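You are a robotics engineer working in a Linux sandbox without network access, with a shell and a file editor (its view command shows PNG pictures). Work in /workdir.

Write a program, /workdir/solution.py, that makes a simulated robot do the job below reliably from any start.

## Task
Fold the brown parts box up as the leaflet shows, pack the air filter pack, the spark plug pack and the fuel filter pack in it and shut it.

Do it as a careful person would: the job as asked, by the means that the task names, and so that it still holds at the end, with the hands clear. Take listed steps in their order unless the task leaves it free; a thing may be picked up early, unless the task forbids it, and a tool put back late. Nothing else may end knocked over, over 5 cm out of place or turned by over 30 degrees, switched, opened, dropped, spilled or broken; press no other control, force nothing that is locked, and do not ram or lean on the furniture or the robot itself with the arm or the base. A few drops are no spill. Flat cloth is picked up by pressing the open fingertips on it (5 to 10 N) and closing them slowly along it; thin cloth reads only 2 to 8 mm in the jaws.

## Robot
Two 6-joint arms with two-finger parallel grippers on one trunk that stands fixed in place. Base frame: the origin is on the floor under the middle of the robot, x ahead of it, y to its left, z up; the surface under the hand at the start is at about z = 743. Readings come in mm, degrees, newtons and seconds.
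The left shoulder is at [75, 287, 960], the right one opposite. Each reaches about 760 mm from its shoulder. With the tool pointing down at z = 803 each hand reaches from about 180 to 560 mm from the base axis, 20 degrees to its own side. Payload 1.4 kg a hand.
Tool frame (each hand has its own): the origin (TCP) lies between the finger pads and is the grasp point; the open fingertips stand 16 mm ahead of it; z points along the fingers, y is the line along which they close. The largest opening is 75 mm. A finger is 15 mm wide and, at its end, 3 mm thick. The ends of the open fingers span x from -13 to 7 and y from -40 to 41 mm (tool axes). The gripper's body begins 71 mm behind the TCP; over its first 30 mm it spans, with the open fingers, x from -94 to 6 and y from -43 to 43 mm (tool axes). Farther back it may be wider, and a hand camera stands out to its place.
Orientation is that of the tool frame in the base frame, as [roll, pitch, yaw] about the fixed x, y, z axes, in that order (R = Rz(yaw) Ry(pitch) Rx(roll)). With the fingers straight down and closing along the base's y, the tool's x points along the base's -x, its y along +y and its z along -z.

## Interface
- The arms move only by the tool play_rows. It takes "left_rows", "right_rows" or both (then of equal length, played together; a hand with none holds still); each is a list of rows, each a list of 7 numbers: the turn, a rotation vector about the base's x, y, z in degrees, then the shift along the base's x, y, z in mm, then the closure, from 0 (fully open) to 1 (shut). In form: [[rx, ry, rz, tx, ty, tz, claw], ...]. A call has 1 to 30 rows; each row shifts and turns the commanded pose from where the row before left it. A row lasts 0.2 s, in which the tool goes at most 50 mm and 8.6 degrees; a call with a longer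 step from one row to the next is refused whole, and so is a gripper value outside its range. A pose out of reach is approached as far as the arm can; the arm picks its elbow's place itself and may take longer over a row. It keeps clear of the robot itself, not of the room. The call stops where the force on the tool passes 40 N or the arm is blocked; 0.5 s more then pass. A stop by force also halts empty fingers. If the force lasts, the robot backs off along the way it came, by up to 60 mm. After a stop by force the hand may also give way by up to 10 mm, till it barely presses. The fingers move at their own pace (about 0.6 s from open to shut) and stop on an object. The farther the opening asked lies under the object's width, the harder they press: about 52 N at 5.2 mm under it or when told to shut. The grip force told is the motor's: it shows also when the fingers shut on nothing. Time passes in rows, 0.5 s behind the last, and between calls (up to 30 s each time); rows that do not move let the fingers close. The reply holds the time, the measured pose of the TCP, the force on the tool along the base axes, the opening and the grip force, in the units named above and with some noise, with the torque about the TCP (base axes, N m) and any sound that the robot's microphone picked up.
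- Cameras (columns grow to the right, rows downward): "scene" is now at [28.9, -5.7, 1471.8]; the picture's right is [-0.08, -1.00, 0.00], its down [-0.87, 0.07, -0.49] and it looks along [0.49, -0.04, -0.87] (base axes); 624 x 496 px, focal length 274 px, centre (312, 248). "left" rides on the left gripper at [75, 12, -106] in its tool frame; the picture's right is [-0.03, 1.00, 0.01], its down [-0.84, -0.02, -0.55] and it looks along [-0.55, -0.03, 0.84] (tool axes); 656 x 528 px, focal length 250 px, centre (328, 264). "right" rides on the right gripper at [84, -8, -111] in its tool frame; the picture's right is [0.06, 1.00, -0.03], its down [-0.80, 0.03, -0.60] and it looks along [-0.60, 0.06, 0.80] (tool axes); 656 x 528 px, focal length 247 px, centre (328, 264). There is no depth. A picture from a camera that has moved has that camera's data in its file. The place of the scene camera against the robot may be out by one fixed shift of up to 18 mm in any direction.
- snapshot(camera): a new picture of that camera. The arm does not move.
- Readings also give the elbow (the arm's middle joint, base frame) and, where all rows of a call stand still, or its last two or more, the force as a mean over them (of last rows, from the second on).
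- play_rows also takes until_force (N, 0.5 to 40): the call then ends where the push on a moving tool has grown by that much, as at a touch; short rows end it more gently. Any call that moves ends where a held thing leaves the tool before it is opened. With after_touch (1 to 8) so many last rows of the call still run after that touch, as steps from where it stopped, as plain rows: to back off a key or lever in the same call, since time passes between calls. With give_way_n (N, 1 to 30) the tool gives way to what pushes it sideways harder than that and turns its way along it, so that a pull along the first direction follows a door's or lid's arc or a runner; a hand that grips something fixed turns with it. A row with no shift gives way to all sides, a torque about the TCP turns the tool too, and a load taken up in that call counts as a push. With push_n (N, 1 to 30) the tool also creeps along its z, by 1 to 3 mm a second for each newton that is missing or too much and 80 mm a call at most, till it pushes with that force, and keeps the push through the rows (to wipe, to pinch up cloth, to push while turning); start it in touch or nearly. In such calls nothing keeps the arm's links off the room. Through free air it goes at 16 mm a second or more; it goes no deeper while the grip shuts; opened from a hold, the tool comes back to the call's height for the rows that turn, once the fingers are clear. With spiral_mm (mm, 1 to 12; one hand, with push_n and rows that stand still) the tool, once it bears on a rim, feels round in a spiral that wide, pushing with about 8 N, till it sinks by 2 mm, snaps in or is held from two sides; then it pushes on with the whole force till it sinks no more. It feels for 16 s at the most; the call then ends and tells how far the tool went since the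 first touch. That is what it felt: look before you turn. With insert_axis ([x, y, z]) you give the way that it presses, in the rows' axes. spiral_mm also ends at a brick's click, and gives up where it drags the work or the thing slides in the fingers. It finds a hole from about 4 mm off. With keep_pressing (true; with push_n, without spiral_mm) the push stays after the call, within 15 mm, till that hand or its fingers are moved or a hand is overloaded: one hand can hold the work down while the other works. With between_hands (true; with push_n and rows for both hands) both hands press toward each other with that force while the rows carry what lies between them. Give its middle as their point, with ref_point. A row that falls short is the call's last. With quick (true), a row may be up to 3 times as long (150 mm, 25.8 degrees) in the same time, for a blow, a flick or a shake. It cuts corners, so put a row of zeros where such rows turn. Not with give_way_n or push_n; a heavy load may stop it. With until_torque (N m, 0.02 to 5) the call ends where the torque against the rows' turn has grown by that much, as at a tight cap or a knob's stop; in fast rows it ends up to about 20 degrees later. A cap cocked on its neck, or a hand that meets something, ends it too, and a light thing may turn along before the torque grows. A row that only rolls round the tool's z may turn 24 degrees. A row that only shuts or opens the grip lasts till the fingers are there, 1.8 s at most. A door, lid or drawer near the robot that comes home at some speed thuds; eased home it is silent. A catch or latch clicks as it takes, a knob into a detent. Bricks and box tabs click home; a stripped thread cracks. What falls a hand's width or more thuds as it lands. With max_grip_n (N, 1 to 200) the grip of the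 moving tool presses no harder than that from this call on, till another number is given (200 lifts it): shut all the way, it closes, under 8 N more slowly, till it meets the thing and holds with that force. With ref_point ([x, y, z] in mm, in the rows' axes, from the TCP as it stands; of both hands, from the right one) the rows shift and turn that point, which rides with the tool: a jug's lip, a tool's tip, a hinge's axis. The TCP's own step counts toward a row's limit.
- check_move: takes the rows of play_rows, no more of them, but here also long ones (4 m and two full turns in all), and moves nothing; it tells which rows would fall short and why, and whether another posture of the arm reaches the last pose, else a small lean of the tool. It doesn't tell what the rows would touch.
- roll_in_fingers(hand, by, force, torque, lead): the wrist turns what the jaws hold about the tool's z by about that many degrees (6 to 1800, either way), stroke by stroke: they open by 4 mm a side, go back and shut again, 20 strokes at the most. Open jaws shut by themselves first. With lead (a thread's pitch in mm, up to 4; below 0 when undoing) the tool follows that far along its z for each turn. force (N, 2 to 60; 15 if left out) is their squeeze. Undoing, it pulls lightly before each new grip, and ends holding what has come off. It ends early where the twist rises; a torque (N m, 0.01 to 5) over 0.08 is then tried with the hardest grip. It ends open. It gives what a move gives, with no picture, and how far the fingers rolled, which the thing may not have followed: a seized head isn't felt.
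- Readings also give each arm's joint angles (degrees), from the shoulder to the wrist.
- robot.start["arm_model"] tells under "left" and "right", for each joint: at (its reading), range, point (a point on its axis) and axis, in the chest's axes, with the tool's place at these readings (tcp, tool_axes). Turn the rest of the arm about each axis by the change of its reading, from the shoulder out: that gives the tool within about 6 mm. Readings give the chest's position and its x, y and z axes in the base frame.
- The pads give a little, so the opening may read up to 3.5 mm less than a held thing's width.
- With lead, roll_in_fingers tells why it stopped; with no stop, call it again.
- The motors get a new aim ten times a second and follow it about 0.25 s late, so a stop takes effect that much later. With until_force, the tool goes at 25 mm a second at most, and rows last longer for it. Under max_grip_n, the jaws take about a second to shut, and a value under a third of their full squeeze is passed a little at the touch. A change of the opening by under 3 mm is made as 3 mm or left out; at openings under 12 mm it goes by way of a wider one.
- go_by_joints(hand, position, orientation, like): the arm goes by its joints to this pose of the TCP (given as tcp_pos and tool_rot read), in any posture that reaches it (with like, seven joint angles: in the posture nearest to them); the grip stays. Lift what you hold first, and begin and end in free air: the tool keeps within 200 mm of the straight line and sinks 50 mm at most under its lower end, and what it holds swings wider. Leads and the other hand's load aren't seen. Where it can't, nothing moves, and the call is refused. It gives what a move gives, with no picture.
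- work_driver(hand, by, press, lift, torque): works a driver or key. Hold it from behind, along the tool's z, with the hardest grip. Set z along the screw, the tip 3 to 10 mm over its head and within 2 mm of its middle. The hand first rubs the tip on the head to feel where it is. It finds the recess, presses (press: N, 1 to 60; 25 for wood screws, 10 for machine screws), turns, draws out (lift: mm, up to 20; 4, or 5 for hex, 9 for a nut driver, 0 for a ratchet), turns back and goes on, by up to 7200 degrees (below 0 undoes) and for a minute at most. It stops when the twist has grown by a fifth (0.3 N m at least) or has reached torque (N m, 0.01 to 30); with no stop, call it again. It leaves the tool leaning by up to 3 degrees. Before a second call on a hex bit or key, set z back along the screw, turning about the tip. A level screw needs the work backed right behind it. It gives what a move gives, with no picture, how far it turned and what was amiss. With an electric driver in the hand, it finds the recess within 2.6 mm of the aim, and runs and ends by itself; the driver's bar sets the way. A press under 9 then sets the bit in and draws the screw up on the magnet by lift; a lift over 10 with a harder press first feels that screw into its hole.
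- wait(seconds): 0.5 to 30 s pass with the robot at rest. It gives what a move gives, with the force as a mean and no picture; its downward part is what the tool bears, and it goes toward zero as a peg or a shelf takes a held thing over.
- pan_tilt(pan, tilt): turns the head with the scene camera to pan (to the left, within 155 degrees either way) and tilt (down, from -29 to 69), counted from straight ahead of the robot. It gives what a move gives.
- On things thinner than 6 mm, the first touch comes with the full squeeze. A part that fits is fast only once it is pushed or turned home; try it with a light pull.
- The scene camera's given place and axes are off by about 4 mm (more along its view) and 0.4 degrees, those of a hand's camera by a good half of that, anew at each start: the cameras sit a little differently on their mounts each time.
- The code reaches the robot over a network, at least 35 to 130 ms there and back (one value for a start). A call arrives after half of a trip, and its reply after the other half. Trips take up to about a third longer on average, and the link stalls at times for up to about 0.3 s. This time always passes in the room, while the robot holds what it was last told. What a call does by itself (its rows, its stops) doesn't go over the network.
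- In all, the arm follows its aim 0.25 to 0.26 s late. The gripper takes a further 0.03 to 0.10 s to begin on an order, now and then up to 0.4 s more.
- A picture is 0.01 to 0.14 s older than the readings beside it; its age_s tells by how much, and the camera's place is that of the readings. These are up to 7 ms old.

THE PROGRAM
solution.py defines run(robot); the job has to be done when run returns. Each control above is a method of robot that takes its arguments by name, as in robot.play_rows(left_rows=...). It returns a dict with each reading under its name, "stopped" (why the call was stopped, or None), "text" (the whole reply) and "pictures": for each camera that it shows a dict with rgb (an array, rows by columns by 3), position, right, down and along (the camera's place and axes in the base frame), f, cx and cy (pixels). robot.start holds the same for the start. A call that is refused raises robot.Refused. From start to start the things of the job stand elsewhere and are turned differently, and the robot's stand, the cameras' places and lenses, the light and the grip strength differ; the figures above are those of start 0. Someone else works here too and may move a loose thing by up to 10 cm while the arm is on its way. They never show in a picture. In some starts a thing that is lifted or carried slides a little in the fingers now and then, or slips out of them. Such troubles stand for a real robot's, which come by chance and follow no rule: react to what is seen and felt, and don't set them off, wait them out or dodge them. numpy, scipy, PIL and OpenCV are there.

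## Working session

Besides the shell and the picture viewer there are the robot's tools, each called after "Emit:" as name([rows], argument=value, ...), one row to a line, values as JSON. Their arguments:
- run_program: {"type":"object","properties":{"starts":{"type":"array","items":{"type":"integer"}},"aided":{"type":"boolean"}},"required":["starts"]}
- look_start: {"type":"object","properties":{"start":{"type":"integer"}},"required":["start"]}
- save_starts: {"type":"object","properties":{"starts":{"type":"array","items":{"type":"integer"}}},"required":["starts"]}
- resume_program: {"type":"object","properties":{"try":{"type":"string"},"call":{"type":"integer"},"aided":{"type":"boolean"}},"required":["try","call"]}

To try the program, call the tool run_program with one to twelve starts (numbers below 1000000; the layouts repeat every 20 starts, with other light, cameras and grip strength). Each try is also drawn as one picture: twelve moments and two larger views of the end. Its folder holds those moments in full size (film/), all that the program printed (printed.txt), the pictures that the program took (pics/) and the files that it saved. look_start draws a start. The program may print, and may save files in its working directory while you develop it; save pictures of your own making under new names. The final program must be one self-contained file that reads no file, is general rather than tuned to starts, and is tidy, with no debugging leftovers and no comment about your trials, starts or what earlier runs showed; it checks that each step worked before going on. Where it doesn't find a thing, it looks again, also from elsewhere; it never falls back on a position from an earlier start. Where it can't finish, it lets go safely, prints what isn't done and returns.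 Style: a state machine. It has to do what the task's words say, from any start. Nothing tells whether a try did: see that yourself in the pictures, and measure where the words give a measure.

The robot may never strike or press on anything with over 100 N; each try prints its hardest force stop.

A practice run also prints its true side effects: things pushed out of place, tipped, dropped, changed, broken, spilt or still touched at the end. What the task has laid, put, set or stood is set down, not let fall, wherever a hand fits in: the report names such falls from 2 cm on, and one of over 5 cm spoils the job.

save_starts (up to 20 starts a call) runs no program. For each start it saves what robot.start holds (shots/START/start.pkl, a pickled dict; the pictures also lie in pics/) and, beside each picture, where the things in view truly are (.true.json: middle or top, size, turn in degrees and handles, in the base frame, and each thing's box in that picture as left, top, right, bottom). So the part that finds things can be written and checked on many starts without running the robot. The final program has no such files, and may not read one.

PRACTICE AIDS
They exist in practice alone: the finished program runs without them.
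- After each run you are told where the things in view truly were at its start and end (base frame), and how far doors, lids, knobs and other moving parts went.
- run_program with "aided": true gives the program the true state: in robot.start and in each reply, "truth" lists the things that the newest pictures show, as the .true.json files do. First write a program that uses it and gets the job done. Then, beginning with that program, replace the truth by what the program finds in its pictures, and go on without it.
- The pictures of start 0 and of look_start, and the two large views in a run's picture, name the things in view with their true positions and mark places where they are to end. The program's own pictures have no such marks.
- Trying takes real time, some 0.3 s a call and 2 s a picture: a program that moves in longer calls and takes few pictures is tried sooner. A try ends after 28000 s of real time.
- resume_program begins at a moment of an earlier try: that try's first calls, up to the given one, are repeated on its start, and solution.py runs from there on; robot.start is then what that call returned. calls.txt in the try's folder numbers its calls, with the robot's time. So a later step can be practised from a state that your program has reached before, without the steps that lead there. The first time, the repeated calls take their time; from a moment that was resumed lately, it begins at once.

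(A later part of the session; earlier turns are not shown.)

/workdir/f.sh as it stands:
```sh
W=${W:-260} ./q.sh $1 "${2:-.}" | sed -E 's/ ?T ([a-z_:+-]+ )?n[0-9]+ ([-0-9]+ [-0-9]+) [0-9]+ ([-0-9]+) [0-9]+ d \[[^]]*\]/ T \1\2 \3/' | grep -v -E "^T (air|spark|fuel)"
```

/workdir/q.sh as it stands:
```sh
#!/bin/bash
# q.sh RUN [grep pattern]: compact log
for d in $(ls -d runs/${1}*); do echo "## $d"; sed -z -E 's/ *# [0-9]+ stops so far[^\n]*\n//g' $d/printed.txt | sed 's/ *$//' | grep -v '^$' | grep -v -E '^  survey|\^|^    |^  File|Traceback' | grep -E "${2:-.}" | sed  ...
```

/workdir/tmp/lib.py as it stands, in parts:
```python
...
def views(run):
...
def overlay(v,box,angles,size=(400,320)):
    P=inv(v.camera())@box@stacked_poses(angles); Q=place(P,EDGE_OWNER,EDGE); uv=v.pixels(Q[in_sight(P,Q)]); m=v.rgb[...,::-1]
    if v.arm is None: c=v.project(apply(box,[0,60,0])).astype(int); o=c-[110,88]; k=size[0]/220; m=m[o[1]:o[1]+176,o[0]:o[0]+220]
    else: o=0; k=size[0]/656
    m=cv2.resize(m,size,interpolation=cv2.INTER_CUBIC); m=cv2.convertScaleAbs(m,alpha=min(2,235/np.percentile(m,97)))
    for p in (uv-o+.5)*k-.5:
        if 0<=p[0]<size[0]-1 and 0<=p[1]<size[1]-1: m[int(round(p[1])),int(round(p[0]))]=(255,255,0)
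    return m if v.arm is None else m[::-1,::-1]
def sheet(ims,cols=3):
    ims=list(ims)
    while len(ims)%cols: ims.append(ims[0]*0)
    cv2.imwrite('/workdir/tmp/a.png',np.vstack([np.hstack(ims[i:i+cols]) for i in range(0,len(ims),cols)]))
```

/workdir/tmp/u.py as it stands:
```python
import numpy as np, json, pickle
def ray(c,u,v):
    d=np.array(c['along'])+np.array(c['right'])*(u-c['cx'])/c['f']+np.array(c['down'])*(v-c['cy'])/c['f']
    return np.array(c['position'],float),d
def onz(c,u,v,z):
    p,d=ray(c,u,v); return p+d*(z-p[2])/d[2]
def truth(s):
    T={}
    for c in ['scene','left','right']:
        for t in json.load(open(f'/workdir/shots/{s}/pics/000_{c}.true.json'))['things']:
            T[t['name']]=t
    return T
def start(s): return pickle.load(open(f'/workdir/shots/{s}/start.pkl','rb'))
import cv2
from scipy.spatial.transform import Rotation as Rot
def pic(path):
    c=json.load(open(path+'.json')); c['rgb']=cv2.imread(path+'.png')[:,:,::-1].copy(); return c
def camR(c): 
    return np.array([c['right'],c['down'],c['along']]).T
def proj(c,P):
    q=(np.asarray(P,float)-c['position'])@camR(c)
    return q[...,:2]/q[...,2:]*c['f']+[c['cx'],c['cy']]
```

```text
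truly, at the start (base frame, mm): brown parts box middle [455.0, -155.0, 732.0], turned -29.0 degrees; air filter pack middle [441.0, 268.0, 741.0], turned 13.0 degrees; brown parts box inside top [456.0, -153.0, 734.0], turned -29.0 degrees; spark plug pack middle [217.0, -262.0, 742.0], turned 57.0 degrees; fuel filter pack middle [426.0, -541.0, 742.0], turned -12.0 degrees; brown parts box left side middle [347.0, -94.0, 732.0], turned to 0.0 degrees (shut 90.0, open 0.0); brown parts box left back ear middle [400.0, -1.0, 732.0], turned to 0.0 degrees (shut 90.0, open 0.0); brown parts box left front ear middle [295.0, -188.0, 732.0], turned to -0.0 degrees (shut 90.0, open 0.0); brown parts box inner wall middle [373.0, -301.0, 732.0], turned to -0.0 degrees (shut 90.0, open 0.0); brown parts box left lid wing middle [462.0, 88.0, 732.0], turned to 0.0 degrees (shut 90.0, open 0.0); brown parts box wall top middle [387.0, -275.0, 732.0], turned to -0.0 degrees (shut 90.0, open 0.0); brown parts box front wall middle [402.0, -249.0, 732.0], turned to -0.0 degrees (shut 90.0, open 0.0); brown parts box back wall middle [508.0, -60.0, 732.0], turned to -0.0 degrees (shut 90.0, open 0.0); brown parts box lid middle [558.0, 30.0, 732.0], turned to 0.0 degrees (shut 90.0, open 0.0); brown parts box right front ear middle [509.0, -309.0, 732.0], turned to -0.0 degrees (shut 90.0, open 0.0); brown parts box right side middle [562.0, -215.0, 732.0], turned to 0.0 degrees (shut 90.0, open 0.0)
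truly, at the end (base frame, mm): brown parts box wall top middle [394.0, -165.0, 785.0], turned to 89.0 degrees (shut 90.0, open 0.0); brown parts box front wall middle [393.0, -168.0, 759.0], turned to 89.5 degrees (shut 90.0, open 0.0); brown parts box inner wall middle [394.0, -161.0, 759.0], turned to 90.2 degrees (shut 90.0, open 0.0); brown parts box left side middle [300.0, -83.0, 759.0], turned to 89.7 degrees (shut 90.0, open 0.0); brown parts box left lid wing middle [309.0, -79.0, 762.0], turned to 101.8 degrees (shut 90.0, open 0.0); brown parts box lid middle [397.0, -79.0, 782.0], turned to 94.6 degrees (shut 90.0, open 0.0)
truly, parts that move: brown parts box left side turns from 90 (shut) to 0 (open) degrees: 0 at the start, 0 to 144.5 on the way, 89.7 at the end; brown parts box left back ear turns from 90 (shut) to 0 (open) degrees: 0 at the start, -22.1 to 162.7 on the way, 89.6 at the end; brown parts box left front ear turns from 90 (shut) to 0 (open) degrees: -0 at the start, -22.2 to 159.4 on the way, 89.6 at the end; brown parts box inner wall turns from 90 (shut) to 0 (open) degrees: -0 at the start, -0 to 108.7 on the way, 90.2 at the end; brown parts box left lid wing turns from 90 (shut) to 0 (open) degrees: 0 at the start, 0 to 172 on the way, 101.8 at the end; brown parts box wall top turns from 90 (shut) to 0 (open) degrees: -0 at the start, -0.2 to 97.2 on the way, 89 at the end; brown parts box front wall turns from 90 (shut) to 0 (open) degrees: -0 at the start, -1.1 to 90.5 on the way, 89.5 at the end; brown parts box back wall turns from 90 (shut) to 0 (open) degrees: -0 at the start, -1.4 to 90.5 on the way, 87.8 at the end

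start 71: the program ran to its end; ended at 1021 s after 756 calls; force stops 0; side effects: none; picture: runs/082_start71/film.png
truly, at the start (base frame, mm): brown parts box middle [351.0, -48.0, 742.0], turned -15.0 degrees; air filter pack middle [449.0, -318.0, 752.0], turned -47.0 degrees; brown parts box inside top [352.0, -46.0, 743.0], turned -15.0 degrees; spark plug pack middle [287.0, -309.0, 752.0], turned 77.0 degrees; fuel filter pack middle [343.0, 340.0, 752.0], turned 141.0 degrees; brown parts box left back ear middle [260.0, 87.0, 742.0], turned to 0.0 degrees (shut 90.0, open 0.0); brown parts box back wall middle [379.0, 57.0, 742.0], turned to -0.0 degrees (shut 90.0, open 0.0); brown parts box left lid wing middle [297.0, 188.0, 742.0], turned to 0.0 degrees (shut 90.0, open 0.0); brown parts box lid middle [405.0, 156.0, 742.0], turned to 0.0 degrees (shut 90.0, open 0.0); brown parts box left side middle [232.0, -17.0, 742.0], turned to 0.0 degrees (shut 90.0, open 0.0); brown parts box wall top middle [316.0, -182.0, 742.0], turned to -0.0 degrees (shut 90.0, open 0.0); brown parts box front wall middle [324.0, -153.0, 742.0], turned to -0.0 degrees (shut 90.0, open 0.0); brown parts box inner wall middle [309.0, -210.0, 742.0], turned to -0.0 degrees (shut 90.0, open 0.0); brown parts box left front ear middle [205.0, -121.0, 742.0], turned to -0.0 degrees (shut 90.0, open 0.0); brown parts box right back ear middle [498.0, 25.0, 742.0], turned to 0.0 degrees (shut 90.0, open 0.0); brown parts box right lid wing middle [515.0, 131.0, 742.0], turned to 0.0 degrees (shut 90.0, open 0.0)
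truly, at the end (base frame, mm): brown parts box wall top middle [385.0, -158.0, 795.0], turned to 89.1 degrees (shut 90.0, open 0.0); brown parts box front wall middle [385.0, -162.0, 768.0], turned to 89.5 degrees (shut 90.0, open 0.0); brown parts box inner wall middle [385.0, -155.0, 769.0], turned to 90.1 degrees (shut 90.0, open 0.0); brown parts box left side middle [293.0, -74.0, 768.0], turned to 89.7 degrees (shut 90.0, open 0.0); brown parts box left lid wing middle [302.0, -70.0, 771.0], turned to 101.3 degrees (shut 90.0, open 0.0); brown parts box lid middle [390.0, -73.0, 791.0], turned to 94.6 degrees (shut 90.0, open 0.0); green shorts middle [402.0, -785.0, 767.0], its own corners (two of the hem, then the upper outer ends) [[445.0, -824.0, 742.0], [442.0, -697.0, 741.0], [443.0, -756.0, 753.0], [491.0, -787.0, 742.0]], the middle of its top edge [429.0, -645.0, 774.0], 24% lying open; brown parts box right side middle [486.0, -86.0, 768.0], turned to 89.7 degrees (shut 90.0, open 0.0); brown parts box right lid wing middle [481.0, -81.0, 771.0], turned to 91.6 degrees (shut 90.0, open 0.0)
truly, parts that move: brown parts box left back ear turns from 90 (shut) to 0 (open) degrees: 0 at the start, -25.5 to 160.2 on the way, 89.6 at the end; brown parts box back wall turns from 90 (shut) to 0 (open) degrees: -0 at the start, -0.1 to 90.5 on the way, 87.8 at the end; brown parts box left lid wing turns from 90 (shut) to 0 (open) degrees: 0 at the start, 0 to 172 on the way, 101.3 at the end; brown parts box lid turns from 90 (shut) to 0 (open) degrees: 0 at the start, -0.6 to 94.6 on the way, 94.6 at the end; brown parts box left side turns from 90 (shut) to 0 (open) degrees: 0 at the start, 0 to 145.7 on the way, 89.7 at the end; brown parts box wall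 top turns from 90 (shut) to 0 (open) degrees: -0 at the start, -0.1 to 97 on the way, 89.1 at the end; brown parts box front wall turns from 90 (shut) to 0 (open) degrees: -0 at the start, -0.5 to 90.5 on the way, 89.5 at the end; brown parts box inner wall turns from 90 (shut) to 0 (open) degrees: -0 at the start, -0 to 108.6 on the way, 90.1 at the end

start 78: the program ran to its end; ended at 1090 s after 784 calls; force stops 0; side effects: none; picture: runs/082_start78/film.png
truly, at the start (base frame, mm): brown parts box middle [504.0, 94.0, 750.0], turned 141.0 degrees; air filter pack middle [493.0, -242.0, 760.0], turned -1.0 degrees; brown parts box inside top [503.0, 92.0, 751.0], turned 141.0 degrees; spark plug pack middle [369.0, 368.0, 760.0], turned 145.0 degrees; fuel filter pack middle [285.0, -296.0, 760.0], turned 102.0 degrees; brown parts box lid flap middle [308.0, -146.0, 750.0], turned to 0.0 degrees (shut 90.0, open 0.0); brown parts box right back ear middle [340.0, 88.0, 750.0], turned to 0.0 degrees (shut 90.0, open 0.0); brown parts box lid middle [370.0, -70.0, 750.0], turned to 0.0 degrees (shut 90.0, open 0.0); brown parts box right side middle [408.0, 172.0, 750.0], turned to 0.0 degrees (shut 90.0, open 0.0); brown parts box right lid wing middle [281.0, -2.0, 750.0], turned to 0.0 degrees (shut 90.0, open 0.0); brown parts box left lid wing middle [456.0, -144.0, 750.0], turned to 0.0 degrees (shut 90.0, open 0.0); brown parts box back wall middle [435.0, 10.0, 750.0], turned to -0.0 degrees (shut 90.0, open 0.0); brown parts box right front ear middle [476.0, 255.0, 750.0], turned to -0.0 degrees (shut 90.0, open 0.0); brown parts box left back ear middle [531.0, -67.0, 750.0], turned to 0.0 degrees (shut 90.0, open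 0.0); brown parts box front wall middle [572.0, 178.0, 750.0], turned to -0.0 degrees (shut 90.0, open 0.0); brown parts box wall top middle [591.0, 201.0, 750.0], turned to -0.0 degrees (shut 90.0, open 0.0)
truly, at the end (base frame, mm): brown parts box middle [402.0, 59.0, 750.0], turned 178.0 degrees; brown parts box wall top middle [405.0, 138.0, 803.0], turned to 88.8 degrees (shut 90.0, open 0.0); brown parts box front wall middle [405.0, 141.0, 777.0], turned to 89.5 degrees (shut 90.0, open 0.0); brown parts box inner wall middle [405.0, 134.0, 777.0], turned to 90.4 degrees (shut 90.0, open 0.0); brown parts box lid flap middle [405.0, 129.0, 774.0], turned to 85.2 degrees (shut 90.0, open 0.0); brown parts box right side middle [306.0, 63.0, 777.0], turned to 89.7 degrees (shut 90.0, open 0.0); brown parts box right lid wing middle [314.0, 58.0, 780.0], turned to 101.9 degrees (shut 90.0, open 0.0); brown parts box lid middle [402.0, 52.0, 800.0], turned to 94.6 degrees (shut 90.0, open 0.0)
truly, parts that move: brown parts box lid flap turns from 90 (shut) to 0 (open) degrees: 0 at the start, 0 to 122.3 on the way, 85.2 at the end; brown parts box right back ear turns from 90 (shut) to 0 (open) degrees: 0 at the start, -19.2 to 161.6 on the way, 89.6 at the end; brown parts box lid turns from 90 (shut) to 0 (open) degrees: 0 at the start, -0.3 to 94.6 on the way, 94.6 at the end; brown parts box right side turns from 90 (shut) to 0 (open) degrees: 0 at the start, 0 to 143.4 on the way, 89.7 at the end; brown parts box right lid wing turns from 90 (shut) to 0 (open) degrees: 0 at the start, 0 to 172 on the way, 101.9 at the end; brown parts box left lid wing turns from 90 (shut) to 0 (open) degrees: 0 at the start, 0 to 172 on the way, 102.4 at the end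; brown parts box back wall turns from 90 (shut) to 0 (open) degrees: -0 at the start, -0.1 to 90.5 on the way, 87.8 at the end; brown parts box right front ear turns from 90 (shut) to 0 (open) degrees: -0 at the start, -19.2 to 160.9 on the way, 89.6 at the end
```

```bash
cd /workdir; cp -r src src_bak082; W=170 ./q.sh 082 '##|Trouble|[0-9] stopped|Error|trimmed|FINAL' | sed -E 's/FINAL done.*/FINAL done/'; ./f.sh 082_start63 | head -50
```

```text
## runs/082_start61
!! Trouble ears 341 the panel bear+ stands at 25 degrees g fold_ear confirm
!! Trouble ears 377 the panel bear+ stands at 10 degrees g fold_ear confirm
!! Trouble ears 415 the panel bear+ stands at -20 degrees g fold_ear confirm
FINAL ears inner=0 rim=-0 front=0 fear-=-1 back=-0 lid=0 bear-=87 wing-=0 fear+=-6 side-=80 bear+=102 flap=0 wing+=0 side+=71
## runs/082_start62
 # 144 stopped in row 4 (right hand): the force on the tool passed its limit at 40 N (the readings are from after the stop); 
 trimmed left
FINAL done
## runs/082_start63
!! Trouble survey 10 the left camera does not see the box where it was calibrate
!! Trouble survey 20 the left camera does not see the box where it was calibrate
!! Trouble survey 30 the left camera does not see the box where it was calibrate
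FINAL survey back=-0 bear-=0 lid=0 bear+=0 wing-=0 side-=0 fear-=-0 inner=-0 rim=-0 wing+=0 side+=0 flap=0 front=-0 fear+=-0
## runs/082_start64
FINAL done
## runs/082_start65
FINAL done
## runs/082_start66
!! Trouble clear 99 a finger has landed on the spark move_pack pick
 # 141 stopped in row 6 (right hand): the held thing left the tool; 
!! Trouble clear 141 the spark has slipped out of the fingers move_pack check_hold
 trimmed left
!! Trouble pack 671 the fuel lies out of reach box_pack move_pack pick
FINAL done
## runs/082_start67
 # 54 stopped in row 6 (right hand): the held thing left the tool; 
!! Trouble clear 54 the spark has slipped out of the fingers move_pack check_hold
!! Trouble clear 95 the fuel is not between the fingers move_pack pick
FINAL done
## runs/082_start68
 # 516 stopped in row 5 (right hand): the force on the tool passed its limit at 49 N (the readings are from after the stop); 
FINAL done
## runs/082_start69
 trimmed right
!! Trouble pack 509 a finger has landed on the spark box_pack move_pack pick
FINAL done
## runs/082_start70
!! Trouble clear 30 a finger has landed on the air move_pack pick
FINAL done
## runs/082_start71
!! Trouble pack 507 the fuel is not between the fingers box_pack move_pack pick
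FINAL done
## runs/082_start78
 trimmed left
FINAL done
## runs/082_start63
== survey call 0 t 0.0
 blank [356 111 742 2] 0.80476964
 calibrate left 0 [0 0 0 0 0 0] [0 0 0 0 0 0] [355.2 111.1 744 2.4]
!! Trouble survey 10 the left camera does not see the box where it was calibrate
 T clear 356 110 2
== survey call 11 t 17.1
 blank [356 111 742 2] 0.79815423
 calibrate left 0 [0 0 0 0 0 0] [0 0 0 0 0 0] [355.3 111.2 743.9 2.4]
!! Trouble survey 20 the left camera does not see the box where it was calibrate
 T clear 356 110 2
== survey call 21 t 31.6
 blank [356 111 742 2] 0.80172855
 calibrate left 0 [0 0 0 0 0 0] [0 0 0 0 0 0] [355.4 111.1 744 2.4]
!! Trouble survey 30 the left camera does not see the box where it was calibrate
 T clear 356 110 2
FINAL survey back=-0 bear-=0 lid=0 bear+=0 wing-=0 side-=0 fear-=-0 inner=-0 rim=-0 wing+=0 side+=0 flap=0 front=-0 fear+=-0
```

```bash
cd /workdir && ./f.sh 082_start61 | sed -n '/== ears/,$p' | cut -c1-230 | head -60; grep -n "class Survey" -A75 src/view.py; grep survey runs/082_start63/printed.txt | head; ls runs/082_start63/pics | head -20
```

```text
== ears call 284 t 432.3
 hold right [-3 -3.3 -3.1] [-1.3 -0.5 22.5]
 locate left 0.66 [0.8 -0.1] {'side-': 69, 'bear-': -9}
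 -23/1/0 -11/0/1 -0/0/-0 8/1/0 17/1/1 28/2/2 44/2/4 60/2/4 71/1/3 85/2/1 99/1/-0 114/1/0 131/1/-0 145/0/0 156/0/-0 164/0/0
 T 388 -91 -4 bear-=163 side-=77
 locate left 0.59 [-3.6 0.6] {}
 confirm bear- 8.7 5.3
 T fold_ear:bear- 388 -91 -4 bear-=87 side-=80
 locate left 0.45 [1 -0.8] {'side+': 69, 'bear+': -11}
 locate left 0.76 [15.2 7.3] {'side+': 72, 'bear+': 7}
 -12/1/-2 4/0/-0 16/0/1 25/0/3 35/1/4 46/1/6 57/2/9 72/2/8 82/2/5 92/2/2 116/2/-0 128/1/-5 143/1/-3 155/1/-3 158/1/-3 160/2/-3 162/2/-3
 T 388 -91 -4 bear+=172 side+=60
 locate left 0.44 [-0.7 0.8] {}
 confirm bear+ -4.0 1.3
 locate left 0.33 [1 2] {}
 confirm bear+ -4.4 3.4
!! Trouble ears 341 the panel bear+ stands at 25 degrees g fold_ear confirm
 T clear 388 -91 -4 bear+=98 side+=74
 blank [386 -84 737.1 -2.7] 0.93651813
 locate scene 0.67 [-9.1 -3.8] {}
== ears call 349 t 511.3
 hold right [-2.7 -3.4 -3.3] [-1.5 -1.6 22.5]
 locate left 0.58 [4.6 2.6] {'side+': 83, 'bear+': 25}
 -9/1/-2 7/0/3 22/0/3 37/0/3 50/0/3 63/0/1 75/0/1 84/0/2 98/1/0 113/1/-1 124/0/-2 136/1/-3 150/1/-3 158/1/-3 161/1/-4
 T 388 -91 -4 bear+=172 side+=67
 locate left 0.47 [-0.3 1.1] {}
 confirm bear+ -2.7 4.2
 locate left 0.39 [-0 -0.3] {}
 confirm bear+ -1.4 3.4
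!! Trouble ears 377 the panel bear+ stands at 10 degrees g fold_ear confirm
 T clear 388 -91 -4 bear+=101 side+=77
 blank [386 -84 737.1 -3.4] 0.94592065
 locate scene 0.65 [-4.8 -3.6] {}
== ears call 387 t 565.5
 hold right [-1.9 -3.7 -3.1] [-1.6 -1.4 22.6]
 locate left 0.53 [5.2 2.5] {'side+': 87, 'bear+': 10}
 locate left 0.72 [17.3 7.2] {'side+': 89, 'bear+': 10}
 -10/1/-2 7/0/3 22/0/4 37/0/3 50/0/3 63/0/3 74/0/2 89/0/2 96/0/-1 106/1/-2 121/1/-2 131/1/-3 143/1/-3 148/2/-5 164/3/-4
 T 388 -91 -4 fear+=-4 bear+=172 side+=44
 locate left 0.38 [-1 5.7] {}
 confirm bear+ -10.2 0.3
 locate left 0.43 [-3.9 -0.2] {}
 confirm bear+ -5.9 -0.0
!! Trouble ears 415 the panel bear+ stands at -20 degrees g fold_ear confirm
 T clear 387 -91 -4 bear+=102 side+=71
FINAL ears inner=0 rim=-0 front=0 fear-=-1 back=-0 lid=0 bear-=87 wing-=0 fear+=-6 side-=80 bear+=102 flap=0 wing+=0 side+=71
373:class Survey:
374-    """Fits the flat blank's place and all cameras' errors to pictures taken of it."""
375-
376-    def __init__(self, arms, place, scene):
377-        self.arms, self.place, self.scene = arms, np.array(place, float), scene
378-        self.shots = []
379-
380-    def add(self, view):
381-        """Takes the picture in if the blank's outline is found in it."""
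382-        view.fix = self.scene
383-        B = flat_pose(self.place)
384-        first = view.arm and not any(v.name == view.name for v in self.shots)
385-        share = lock_on(view, inv(view.camera(wrist_turn(view, B) if first else None)) @ B, (20, 14, 8, 4, 3) if view.arm else (5, 3, 3))
386-        note("survey", view.name, round(share, 2))
387-        if share > 0.5:
388-            view.tips = find_fingertips(view) if view.arm else []
389-            view.wander = np.zeros(6)
390-            self.shots.append(view)
391-            self.fit()
392-        return share > 0.5
393-
394-    def fit(self):
395-        arms = list(self.arms.values())
396-        x = np.r_[np.ravel([[a.base_offset, a.mount] for a in arms]), self.scene, self.place, np.ravel([v.wander for v in self.shots])]
397-        prior = np.zeros(len(x))
398-        prior[30:34] = self.place
399-        sigma = np.r_[np.tile(np.r_[OFFSET_SIGMA, MOUNT_SIGMA], 2), SCENE_SIGMA, 30, 30, 15, 8, np.tile(WANDER_SIGMA, len(self.shots))]
400-        memo = {}
401-
402-        def errors(x, i, view):
403-            k = 12 * HANDS.index(view.name) if view.arm else 18
404-            offset, mount = x[k:k + 6] + x[34 + 6 * i:40 + 6 * i], x[k + 6:k + 12]
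405-            key = (i, np.r_[offset, mount, x[30:34]].tobytes())
406-            if key not in memo:
407-                tips = [view.pixels(apply(view.from_tool(mount), p)) - at for p, at in view.tips] * 12
408-                memo[key] = np.concatenate([misses(view, inv(view.camera(offset, mount)) @ flat_pose(x[30:34]) @ FLAT, view.matches), *tips])
409-            return memo[key]
410-
411-        for scale in (6.0, 2.0, 0.6):
412-            x, _ = gauss_newton(lambda x: np.concatenate([errors(x, i, v) for i, v in enumerate(self.shots)]), x, prior, sigma, scale, 2)
413-        for k, a in enumerate(arms):
414-            a.base_offset, a.mount = x[12 * k:12 * k + 6], x[12 * k + 6:12 * k + 12]
415-            a.offset = a.base_offset.copy()
416-        self.scene, self.place = x[24:30], x[30:34]
417-        for i, view in enumerate(self.shots):
418-            view.wander = x[34 + 6 * i:40 + 6 * i]
==  survey call 0 t 0.0
  survey scene 0.93
  survey scene 0.93
  survey left 0.43
  survey left 0.18
!! Trouble survey 10 the left camera does not see the box where it was calibrate
==  survey call 11 t 17.1
  survey scene 0.93
  survey scene 0.93
  survey left 0.4
000_left.json
000_left.png
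000_right.json
000_right.png
000_scene.json
000_scene.png
003_scene.json
003_scene.png
007_left.json
007_left.png
010_left.json
010_left.png
013_scene.json
013_scene.png
015_scene.json
015_scene.png
019_left.json
019_left.png
022_left.json
022_left.png
```

```bash
cd /workdir && cat tmp/lib.py; W=400 ./q.sh 082 '##|confirm' | sed -E 's/.*confirm //' | tr '\n' ';' | sed 's/## runs/\n/g'
```

```text
import sys; sys.path.insert(0,'/workdir/tmp')
from u import *
for _n in ('kin','model','arm','view','find'): exec(compile(open(f'/workdir/src/{_n}.py').read(),_n,'exec'))
np.set_printoptions(suppress=True,linewidth=200,precision=2)
import glob
def note(*a,**k): pass
def views(run):
    d=glob.glob(f'/workdir/runs/{run}*')[0]; V=pickle.load(open(d+'/views.pkl','rb')); fs=sorted(glob.glob(d+'/pics/*.png'),key=lambda f:int(f.split('/')[-1].split('_')[0])); fs=fs[-len(V):]
    st=start(7); arms={h:Arm(h,st) for h in HANDS}
    for r,f in zip(V,fs):
        assert r['cam'] in f
        v=View.__new__(View); v.rgb=cv2.imread(f)[...,::-1].copy(); v.log=np.log(v.rgb.astype(np.float32)+6); v.f=r['f']; v.centre=r['centre']; v.arm=arms.get(r['cam']); v.name=r['cam']
        v.camera=lambda *a,C=r['C']:C; v.gripper=cv2.imdecode(r['gripper'],0); v.slope=v.bench=None; v.r=r
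        for h,(T,w,q) in r['hands'].items():
            if h!=v.name: a=arms[h]; a.width=w; a.q_read=q; a.as_read=T; v.hide(a)
        yield v
def align(v,box,angles):
    x=np.zeros(6); S=stacked_poses(angles); T=inv(v.camera())@box
    f=lambda x:T@small_pose(x)@S
    for reach in (10,5,3) if v.arm else (4,3,3):
        m,n=match_edges(v,f(x),reach); x,e=gauss_newton(lambda x:misses(v,f(x),m),x,0,np.array([3,3,1.5,.3,.3,1]),max(.6,reach/5))
    return box@small_pose(x),x,(abs(e)<1.2).sum()/max(n,40)
def overlay(v,box,angles,size=(400,320)):
    P=inv(v.camera())@box@stacked_poses(angles); Q=place(P,EDGE_OWNER,EDGE); uv=v.pixels(Q[in_sight(P,Q)]); m=v.rgb[...,::-1]
    if v.arm is None: c=v.project(apply(box,[0,60,0])).astype(int); o=c-[110,88]; k=size[0]/220; m=m[o[1]:o[1]+176,o[0]:o[0]+220]
    else: o=0; k=size[0]/656
    m=cv2.resize(m,size,interpolation=cv2.INTER_CUBIC); m=cv2.convertScaleAbs(m,alpha=min(2,235/np.percentile(m,97)))
    for p in (uv-o+.5)*k-.5:
        if 0<=p[0]<size[0]-1 and 0<=p[1]<size[1]-1: m[int(round(p[1])),int(round(p[0]))]=(255,255,0)
    return m if v.arm is None else m[::-1,::-1]
def sheet(ims,cols=3):
    ims=list(ims)
    while len(ims)%cols: ims.append(ims[0]*0)
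    cv2.imwrite('/workdir/tmp/a.png',np.vstack([np.hstack(ims[i:i+cols]) for i in range(0,len(ims),cols)]))

/082_start61;bear- 8.7 5.3;bear+ -4.0 1.3;bear+ -4.4 3.4;!! Trouble ears 341 the panel bear+ stands at 25 degrees g fold_ear confirm;bear+ -2.7 4.2;bear+ -1.4 3.4;!! Trouble ears 377 the panel bear+ stands at 10 degrees g fold_ear confirm;bear+ -10.2 0.3;bear+ -5.9 -0.0;!! Trouble ears 415 the panel bear+ stands at -20 degrees g fold_ear confirm;
/082_start62;bear- 8.6 5.5;bear+ 10.7 3.6;fear- 8.3 6.4;fear+ 9.7 4.4;front 36.8 -20.4;front 36.9 -20.5;back 10.7 -3.3;
/082_start63;
/082_start64;bear- 10.9 7.5;bear+ 9.2 7.8;fear- 12.4 6.7;fear+ 11.6 6.8;front 36.2 -20.4;front 36.3 -20.0;back 18.6 4.4;
/082_start65;bear- 11.6 8.3;bear+ 7.1 6.2;fear- 10.4 4.9;fear+ 9.3 6.1;front 35.0 -16.4;front 35.5 -15.8;back 16.2 2.9;
/082_start66;bear- 11.5 7.1;bear+ 8.7 4.1;fear- 5.2 2.5;fear+ 4.3 5.1;front 34.2 -17.2;front 35.0 -17.5;back 19.5 0.5;
/082_start67;bear- 8.3 8.5;bear+ 7.7 6.9;fear- 7.5 7.7;fear+ 8.0 4.2;front 33.6 -18.1;front 35.9 -18.3;back 10.5 4.2;
/082_start68;bear- 11.5 2.2;bear+ 11.4 6.0;fear- 7.5 6.1;fear+ 8.2 3.5;front 21.5 -15.7;front 22.9 -14.7;back 16.9 -0.9;
/082_start69;bear- 12.5 1.6;bear+ 13.3 10.7;fear- 12.2 8.1;fear+ 9.6 8.7;front 36.5 -20.1;front 36.5 -20.4;back 18.0 -0.6;
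/082_start70;bear- 3.4 5.7;bear+ 5.7 5.6;fear- 8.9 7.1;fear+ 8.3 3.6;front 36.3 -19.0;front 35.9 -18.9;back 9.3 2.0;
/082_start71;bear- 10.6 7.6;bear+ 11.5 5.9;fear- 9.2 4.6;fear+ 8.5 6.0;front 32.4 -18.7;front 32.9 -20.3;back 13.4 -0.0;
/082_start78;bear- 12.4 4.9;bear+ 11.5 7.1;fear- 10.2 7.3;fear+ 9.2 7.7;front 34.5 -16.3;front 32.9 -16.8;back 26.6 9.7;
```

```bash
cd /workdir && grep -E "calibrate|survey" runs/082_start61/printed.txt | cut -c1-200; sed -n 1,227p src/view.py
```

```text
==  survey call 0 t 0.0
  survey scene 0.77
  survey scene 0.77
  survey left 0.99
  survey left 0.92
  calibrate left 2 [ 0.1  0.3  0.4  4.   2.7 -3.2] [-0.8  1.2  6.8  0.  -0.1  0. ] [314.1 -96.3 734.6   2. ]
  survey right 0.98
  survey right 0.96
  calibrate right 2 [ 0.9 -0.4  0.4 -0.5 -0.2  0.1] [-1.   0.8  4.3 -0.1 -0.1 -0. ] [320.1 -96.4 735.6   2.3]
  survey scene 1.0
  survey left 0.98
  survey left 0.96
  survey left 0.99
  survey left 0.98
  calibrate left 4 [ 0.3  1.5 -2.6  6.6  2.7 -2.9] [-0.4  1.1  6.6 -0.1 -0.1  0. ] [377.7 -90.9 742.2  -2.9]
  survey right 0.97
  survey right 0.85
  survey right 0.92
  survey right 0.98
  calibrate right 4 [ 1.1 -0.8  0.3 -0.4  0.5 -0.2] [-1.   0.9  4.4  0.  -0.1  0.2] [384.6 -85.7 737.1  -2.4]


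# ---- Pictures ----

class View:
    """A picture with its camera; a hand camera's place follows the arm's calibration."""

    def __init__(self, picture, arm=None):
        self.rgb = np.asarray(picture["rgb"])
        self.log = np.log(self.rgb.astype(np.float32) + 6)
        self.f = float(picture["f"])
        self.centre = np.array([picture["cx"], picture["cy"]], float) - 0.5
        u, _, vt = np.linalg.svd(np.array([picture["right"], picture["down"], picture["along"]], float).T)
        self.given = pose(picture["position"], u @ vt)
        self.arm = arm
        self.name = arm.name if arm else "scene"
        self.fix = np.zeros(6)           # the scene camera's error
        self.bench = None
        self.slope = None
        self.gripper = np.zeros(self.rgb.shape[:2], np.uint8)
        if arm:
            self.state = arm.state()
            self.width = arm.width
            self.bracket = inv(arm.as_read) @ self.given
            for part in gripper_parts(self.width):
                fill(self.gripper, self, apply(self.from_tool(arm.mount), part))
            self.gripper = cv2.dilate(self.gripper, np.ones((9, 9), np.uint8))

    def hide(self, arm):
        """Masks an arm that does not carry this camera."""
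        to_camera, mask = inv(self.camera()), np.zeros_like(self.gripper)
        joints = arm.state()[0]
        for part in gripper_parts(arm.width) + [HAND_CAMERA]:
            fill(mask, self, apply(to_camera @ arm.true_pose(), part))
        for a, b in zip(joints[1:5], joints[2:]):
            fill(mask, self, apply(to_camera, np.vstack([a + LINK, b + LINK])))
        self.gripper |= cv2.dilate(mask, np.ones((7, 7), np.uint8))

    def from_tool(self, mount):
        return inv(self.bracket @ small_pose(mount))

    def camera(self, offset=None, mount=None):
        if self.arm is None:
            return self.given @ small_pose(self.fix if mount is None else mount)
        return self.arm.true_pose(self.state, offset) @ inv(self.from_tool(self.arm.mount if mount is None else mount))

    def pixels(self, Q):
        return Q[..., :2] / np.maximum(Q[..., 2:], 1.0) * self.f + self.centre

    def project(self, P):
        return self.pixels(apply(inv(self.camera()), P))

    def on_plane(self, uv, z):
        C = self.camera()
        uv = np.asarray(uv, float)
        d = np.concatenate([(uv - self.centre) / self.f, np.ones(uv.shape[:-1] + (1,))], -1) @ C[:3, :3].T
        return C[:3, 3] + d * (z - C[2, 3]) / d[..., 2:]

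    def off_bench(self, uv):
        """Which pixels look past the bench's edge, where the background is darker than the card."""
        return np.ones(len(uv), bool) if self.bench is None else self.bench.depth(self.on_plane(uv, self.bench.z)) < 6


def small_pose(m):
    return pose(m[:3], rot(m[3:]))


def sample(image, uv, outside=np.nan):
    """Bilinear samples of a float image at pixel places of any shape."""
    flat = np.clip(uv.reshape(-1, 2), -9, 9999).astype(np.float32)
    pad = (-len(flat)) % 512
    grid = np.vstack([flat, np.zeros((pad, 2), np.float32)]).reshape(-1, 512, 2)
    out = cv2.remap(image, grid, None, cv2.INTER_LINEAR, borderMode=cv2.BORDER_CONSTANT, borderValue=(outside,) * 4)
    return out.reshape((-1,) + image.shape[2:])[:len(flat)].reshape(uv.shape[:-1] + image.shape[2:])


def in_polygon(polygon, P):
    """Which of the points P[..., 2] lie in the polygon."""
    inside = np.zeros(P.shape[:-1], bool)
    for (x0, y0), (x1, y1) in zip(polygon, polygon[1:] + polygon[:1]):
        if y0 != y1:
            inside ^= ((y0 > P[..., 1]) != (y1 > P[..., 1])) & (P[..., 0] < x0 + (x1 - x0) * (P[..., 1] - y0) / (y1 - y0))
    return inside


def edge_samples(step=5.0):
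    """Points along all panels' edges in the flat blank, with outward normals and panel numbers."""
    points, normals, owners = [], [], []
    for k, (_, _, _, polygon) in enumerate(PANELS.values()):
        corners = np.array(polygon, float)
        sense = np.sign(cv2.contourArea(corners.astype(np.float32), True))
        for a, b in zip(corners, np.roll(corners, -1, 0)):
            length = np.linalg.norm(b - a)
            d = (b - a) / length
            for t in np.arange(4, length - 3, step):
                points.append([*(a + d * t), 0])
                normals.append([d[1] * sense, -d[0] * sense, 0])
                owners.append(k)
    return np.array(points), np.array(normals), np.array(owners)


EDGE, EDGE_NORMAL, EDGE_OWNER = edge_samples()
_free = ~np.any([in_polygon(p[3], (EDGE + EDGE_NORMAL * 6)[:, :2]) for p in PANELS.values()], 0)
OUTLINE, OUTWARD = EDGE[_free], EDGE_NORMAL[_free]
TONES = np.array([[1 / 3, 1.5, 0], [1 / 3, -1.5, 0.7], [1 / 3, 0, -0.7]], np.float32)      # lightness, redness, yellowness
BENCH_OVER_CARD = np.array([0.15, 0.4, 0.45], np.float32)     # the bench is lighter than the card, most so in blue
BLUE_OVER_CARD = np.array([-0.2, -0.5, 0.7], np.float32)      # which still shows where it lies in shadow
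WARM = np.array([1, 0, -1], np.float32)


def flat_pose(b):
    return pose(b[:3], rz(b[3]))


def find_blank(view, z, angles, heading, spread):
    """Searches a picture for the panels that lie flat: [x, y, z, yaw] and the share of their outline that shows."""
    cell = 3.0
    xs, ys = np.arange(-100, 1000, cell), np.arange(-750, 750, cell)
    grid = np.stack([*np.meshgrid(xs, ys, indexing="ij"), np.full((len(xs), len(ys)), z)], -1)
    top = sample(cv2.GaussianBlur(view.log, (0, 0), 0.7), view.project(grid))
    light = cv2.GaussianBlur(top @ BENCH_OVER_CARD, (0, 0), 1.0)
    gx, gy = np.gradient(light)
    warm = cv2.erode((top[..., 0] - top[..., 2] > 0.12).astype(np.uint8), np.ones((5, 5), np.uint8))
    size = np.maximum(np.hypot(gx, gy), 0.03)
    gx, gy = np.nan_to_num(gx / size * warm), np.nan_to_num(gy / size * warm)
    best = (0, None)
    flat = place(stacked_poses(angles), EDGE_OWNER[_free], OUTLINE)[:, 2] < 6
    P, N = OUTLINE[flat][::2], OUTWARD[flat][::2]
    i0, i1, j0, j1 = 100, 250, 130, 370
    for yaw in heading + np.arange(-spread, spread, 2.0):
        shifts = np.round(P @ rz(yaw).T / cell).astype(int)
        score = np.zeros((i1 - i0, j1 - j0), np.float32)
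        for (di, dj, _), n in zip(shifts, N @ rz(yaw).T):
            a = max(0, -(i0 + di))
            window = (slice(i0 + di + a, i1 + di), slice(j0 + dj, j1 + dj))
            part = np.maximum(gx[window] * n[0] + gy[window] * n[1], 0) ** 2
            score[a:a + len(part)] += part
        i, j = np.unravel_index(score.argmax(), score.shape)
        if score[i, j] > best[0]:
            best = (score[i, j], np.array([xs[i0 + i], ys[j0 + j], z, yaw]))
    return best[1], best[0] / len(P)


def place(poses, owner, P):
    """Flat-blank points carried by their panels."""
    return np.einsum("nij,nj->ni", poses[owner, :3, :3], P) + poses[owner, :3, 3]


def fill(mask, view, corners):
    """Paints a convex body, given by its corners in camera coordinates."""
    near, far = corners[corners[:, 2] < 15], corners[corners[:, 2] >= 15]
    if len(far):
        cuts = [a + (b - a) * (15 - a[2]) / (b[2] - a[2]) for a in near for b in far]
        uv = view.pixels(np.vstack([far, *cuts]))
        cv2.fillConvexPoly(mask, cv2.convexHull(np.round(np.clip(uv, -3e4, 3e4) * 4).astype(np.int32)), 1, shift=2)


def card_mask(view, poses, panels=range(len(NAMES))):
    """Where the panels, posed in camera coordinates, cover the picture."""
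    mask = np.zeros(view.rgb.shape[:2], np.uint8)
    for k in panels:
        fill(mask, view, apply(poses[k], [(x, y, z) for x, y in PANELS[NAMES[k]][3] for z in (-THICK / 2, THICK / 2)]))
    return mask


def silhouette(view, poses):
    """The edge points that stand against the background: panel numbers, blank points, pixels and normals."""
    Q = place(poses, EDGE_OWNER, EDGE)
    uv = view.pixels(Q)
    along = view.pixels(place(poses, EDGE_OWNER, EDGE + np.cross(EDGE_NORMAL, [0, 0, 1]))) - uv
    stretch = np.linalg.norm(along, axis=1)
    n = along[:, ::-1] * [1, -1] / np.maximum(stretch, 1e-9)[:, None]
    n *= np.sign(((view.pixels(place(poses, EDGE_OWNER, EDGE + EDGE_NORMAL)) - uv) * n).sum(1, keepdims=True))
    P = EDGE.copy()
    P[:, 2] = THICK / 2 * np.sign(((view.pixels(place(poses, EDGE_OWNER, EDGE + [0, 0, 1])) - uv) * n).sum(1))
    uv = view.pixels(place(poses, EDGE_OWNER, P))
    covered = (card_mask(view, poses) | view.gripper).astype(np.float32)
    ok = (Q[:, 2] > 40) & (stretch > 0.1) & (sample(view.gripper.astype(np.float32), uv, 1.0) == 0)
    for d in (2.5, 6.0):
        ok &= sample(covered, uv + n * d, 1.0) < 0.3
    return EDGE_OWNER[ok], P[ok], uv[ok], n[ok]


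def match_edges(view, poses, reach):
    """Finds the card's silhouette near its expected place; gives the matches and the number looked for."""
    owner, P, uv, n = silhouette(view, poses)
    if len(P) == 0:
        return (owner, P, uv, n), 0
    along = n[:, ::-1] * [1, -1]
    s = np.arange(-reach - 2.5, reach + 2.51, 0.5)
    line, s = uv[:, None] + n[:, None] * s[None, :, None], s[5:-5]
    image = cv2.GaussianBlur(view.log, (0, 0), 0.6 if reach < 8 else 1.2)
    colour = sum(sample(image, line + k * along[:, None]) for k in (-1.5, 0, 1.5)) / 3
    at = {d: colour[:, 5 + d:5 + d + len(s)] for d in range(-5, 6)}
    lighter = (at[2] - at[-2]) @ BENCH_OVER_CARD
    bluer = sum(at[d] - at[-d] for d in range(2, 6)) @ BLUE_OVER_CARD / 4
    darker = np.maximum(np.minimum(-lighter / 2, bluer), np.minimum(-lighter, (at[-2] - at[2]) @ WARM) * view.off_bench(uv)[:, None])
    step = np.nan_to_num(np.maximum(lighter, darker) + np.clip(bluer, -0.1, 0.15)) * (at[-2] @ WARM > 0.25)
    i = np.clip(np.argmax(step * (1 - 0.3 * np.abs(s) / reach), 1), 1, len(s) - 2)
    k = np.arange(len(i))
    a, b, c = step[k, i - 1], step[k, i], step[k, i + 1]
    shift = s[i] + 0.5 * np.clip(0.5 * (a - c) / np.minimum(a - 2 * b + c, -1e-6), -1, 1)
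    ok = (b > 0.072) & (a > 0) & (c > 0)
    return (owner[ok], P[ok], (uv + n * shift[:, None])[ok], n[ok]), len(P)


def misses(view, poses, matches):
    owner, P, uv, n = matches
    return ((view.pixels(place(poses, owner, P)) - uv) * n).sum(1)


def in_sight(poses, Q):
    """Which points no panel hides; all in camera coordinates."""
    clear = Q[:, 2] > 40
    for T, (_, _, _, polygon) in zip(poses, PANELS.values()):
        eye, P = inv(T)[:3, 3], apply(inv(T), Q)
        through = (P[:, 2] * eye[2] < 0) & (np.abs(P[:, 2]) > 2)
        t = eye[2] / np.where(through, eye[2] - P[:, 2], 1.0)
        clear &= ~(through & in_polygon(polygon, (eye + (P - eye) * t[:, None])[:, :2]))
    return clear


def family(name):
    """A panel's number, with those of the panels that it carries."""
    return [NAMES.index(name)] + [k for child, panel in PANELS.items() if panel[0] == name for k in family(child)]
```

```bash
cd /workdir/tmp && cat > v.py <<'E'
from lib import *
ims=[]
for v in views('082_start63'):
    if v.name=='left' and v.r['n']<=10: ims.append(overlay(v,v.r['box'],v.r['angles'],(656,528)))
sheet(ims,2)
E
python3 v.py; sed -n 300,372p ../src/view.py
```

```text
def find_fingertips(view):
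    """Tool points and pixels of those fingertips that stand out against their background."""
    T = view.from_tool(view.arm.mount)
    red = view.rgb[..., 0].astype(np.float32)
    out = []
    for s in (-1, 1) if view.width > 20 else (0,):
        point = np.array([5.1, s * (view.width / 2 + 1.8), 16.0])
        u, v = view.pixels(apply(T, point)).astype(int)
        window = red[v - 16:v + 22, u - 16:u + 17]
        light, dark = np.median(window[:5]), np.percentile(window[-6:], 12)
        if light < 1.6 * dark or window[:5].min() < 0.7 * light:
            continue
        fine = cv2.resize(window, None, fx=4, fy=4, interpolation=cv2.INTER_CUBIC) < (light + dark) / 2
        labels = cv2.connectedComponents(fine.astype(np.uint8))[1]
        rows, cols = np.nonzero(labels == np.bincount(labels[-8:][labels[-8:] > 0]).argmax())
        top = rows.min()
        if top > 20:
            out.append((point, np.array([(cols[rows < top + 8].mean() + 0.5) / 4 + u - 16.5, top / 4 + v - 16.5])))
    return out


def gauss_newton(residuals, x, prior, sigma, scale, rounds=4):
    """Robust fit with a Gaussian prior; gives the parameters and the residuals."""
    x = x.copy()
    for k in range(rounds):
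        e = residuals(x)
        if k % 2 == 0:
            J = np.array([(residuals(x + d) - e) / 0.02 for d in np.eye(len(x)) * 0.02]).T
        w = 1 / (1 + (e / scale) ** 2) / 1.8 ** 2
        H = J.T @ (J * w[:, None]) + np.diag(1 / sigma ** 2)
        x -= np.linalg.solve(H, J.T @ (w * e) + (x - prior) / sigma ** 2)
    return x, residuals(x)


OFFSET_SIGMA = np.array([0.7, 0.7, 0.9, 2.5, 2.5, 2.5])       # joint offsets of a start
WANDER_SIGMA = np.array([0.1, 0.1, 0.1, 0.25, 0.25, 0.25])    # and their change with posture
MOUNT_SIGMA = np.array([1.8, 1.8, 2.5, 0.25, 0.25, 0.25])
SCENE_SIGMA = np.array([8, 8, 9, 0.4, 0.4, 0.4])
FLAT = stacked_poses({})


def wrist_turn(view, B):
    """Wrist offsets that bring an uncalibrated hand camera near enough for matching the flat blank."""
    light = cv2.GaussianBlur(view.log @ BENCH_OVER_CARD, (0, 0), 2.5)
    gv, gu = np.gradient(light)
    warm = cv2.erode((view.log[..., 0] - view.log[..., 2] > 0.1).astype(np.uint8), np.ones((9, 9), np.uint8))
    slope = (np.dstack([gu, gv]) * (warm / np.maximum(np.hypot(gu, gv), 0.015))[..., None]).astype(np.float32)
    P, N = apply(B, OUTLINE[::2]), OUTWARD[::2] @ B[:3, :3].T

    def score(offset):
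        T = inv(view.camera(offset))
        uv = view.pixels(apply(T, P))
        n = view.pixels(apply(T, P + N)) - uv
        n /= np.maximum(np.linalg.norm(n, axis=1, keepdims=True), 1e-9)
        return (np.maximum((sample(slope, uv, 0.0) * n).sum(1), 0) ** 3).sum()

    steps = np.arange(-7, 7.1, 1.0)
    turns = np.stack(np.meshgrid(steps, steps, steps[::2]), -1).reshape(-1, 3)
    return max((view.arm.offset + np.r_[0, 0, 0, turn] for turn in turns), key=score)


def lock_on(view, T, reaches):
    """Matches the flat blank to one picture, with its pose T before the camera left free."""
    x = np.zeros(6)
    sigma = np.array([15, 15, 15, 4, 4, 4.0])
    for reach in reaches:
        view.matches, sought = match_edges(view, small_pose(x) @ T @ FLAT, reach)
        x, e = gauss_newton(lambda x: misses(view, small_pose(x) @ T @ FLAT, view.matches), x, 0, sigma, max(0.6, reach / 5))
    return (np.abs(e) < 1.2).sum() / max(sought, 40)
```

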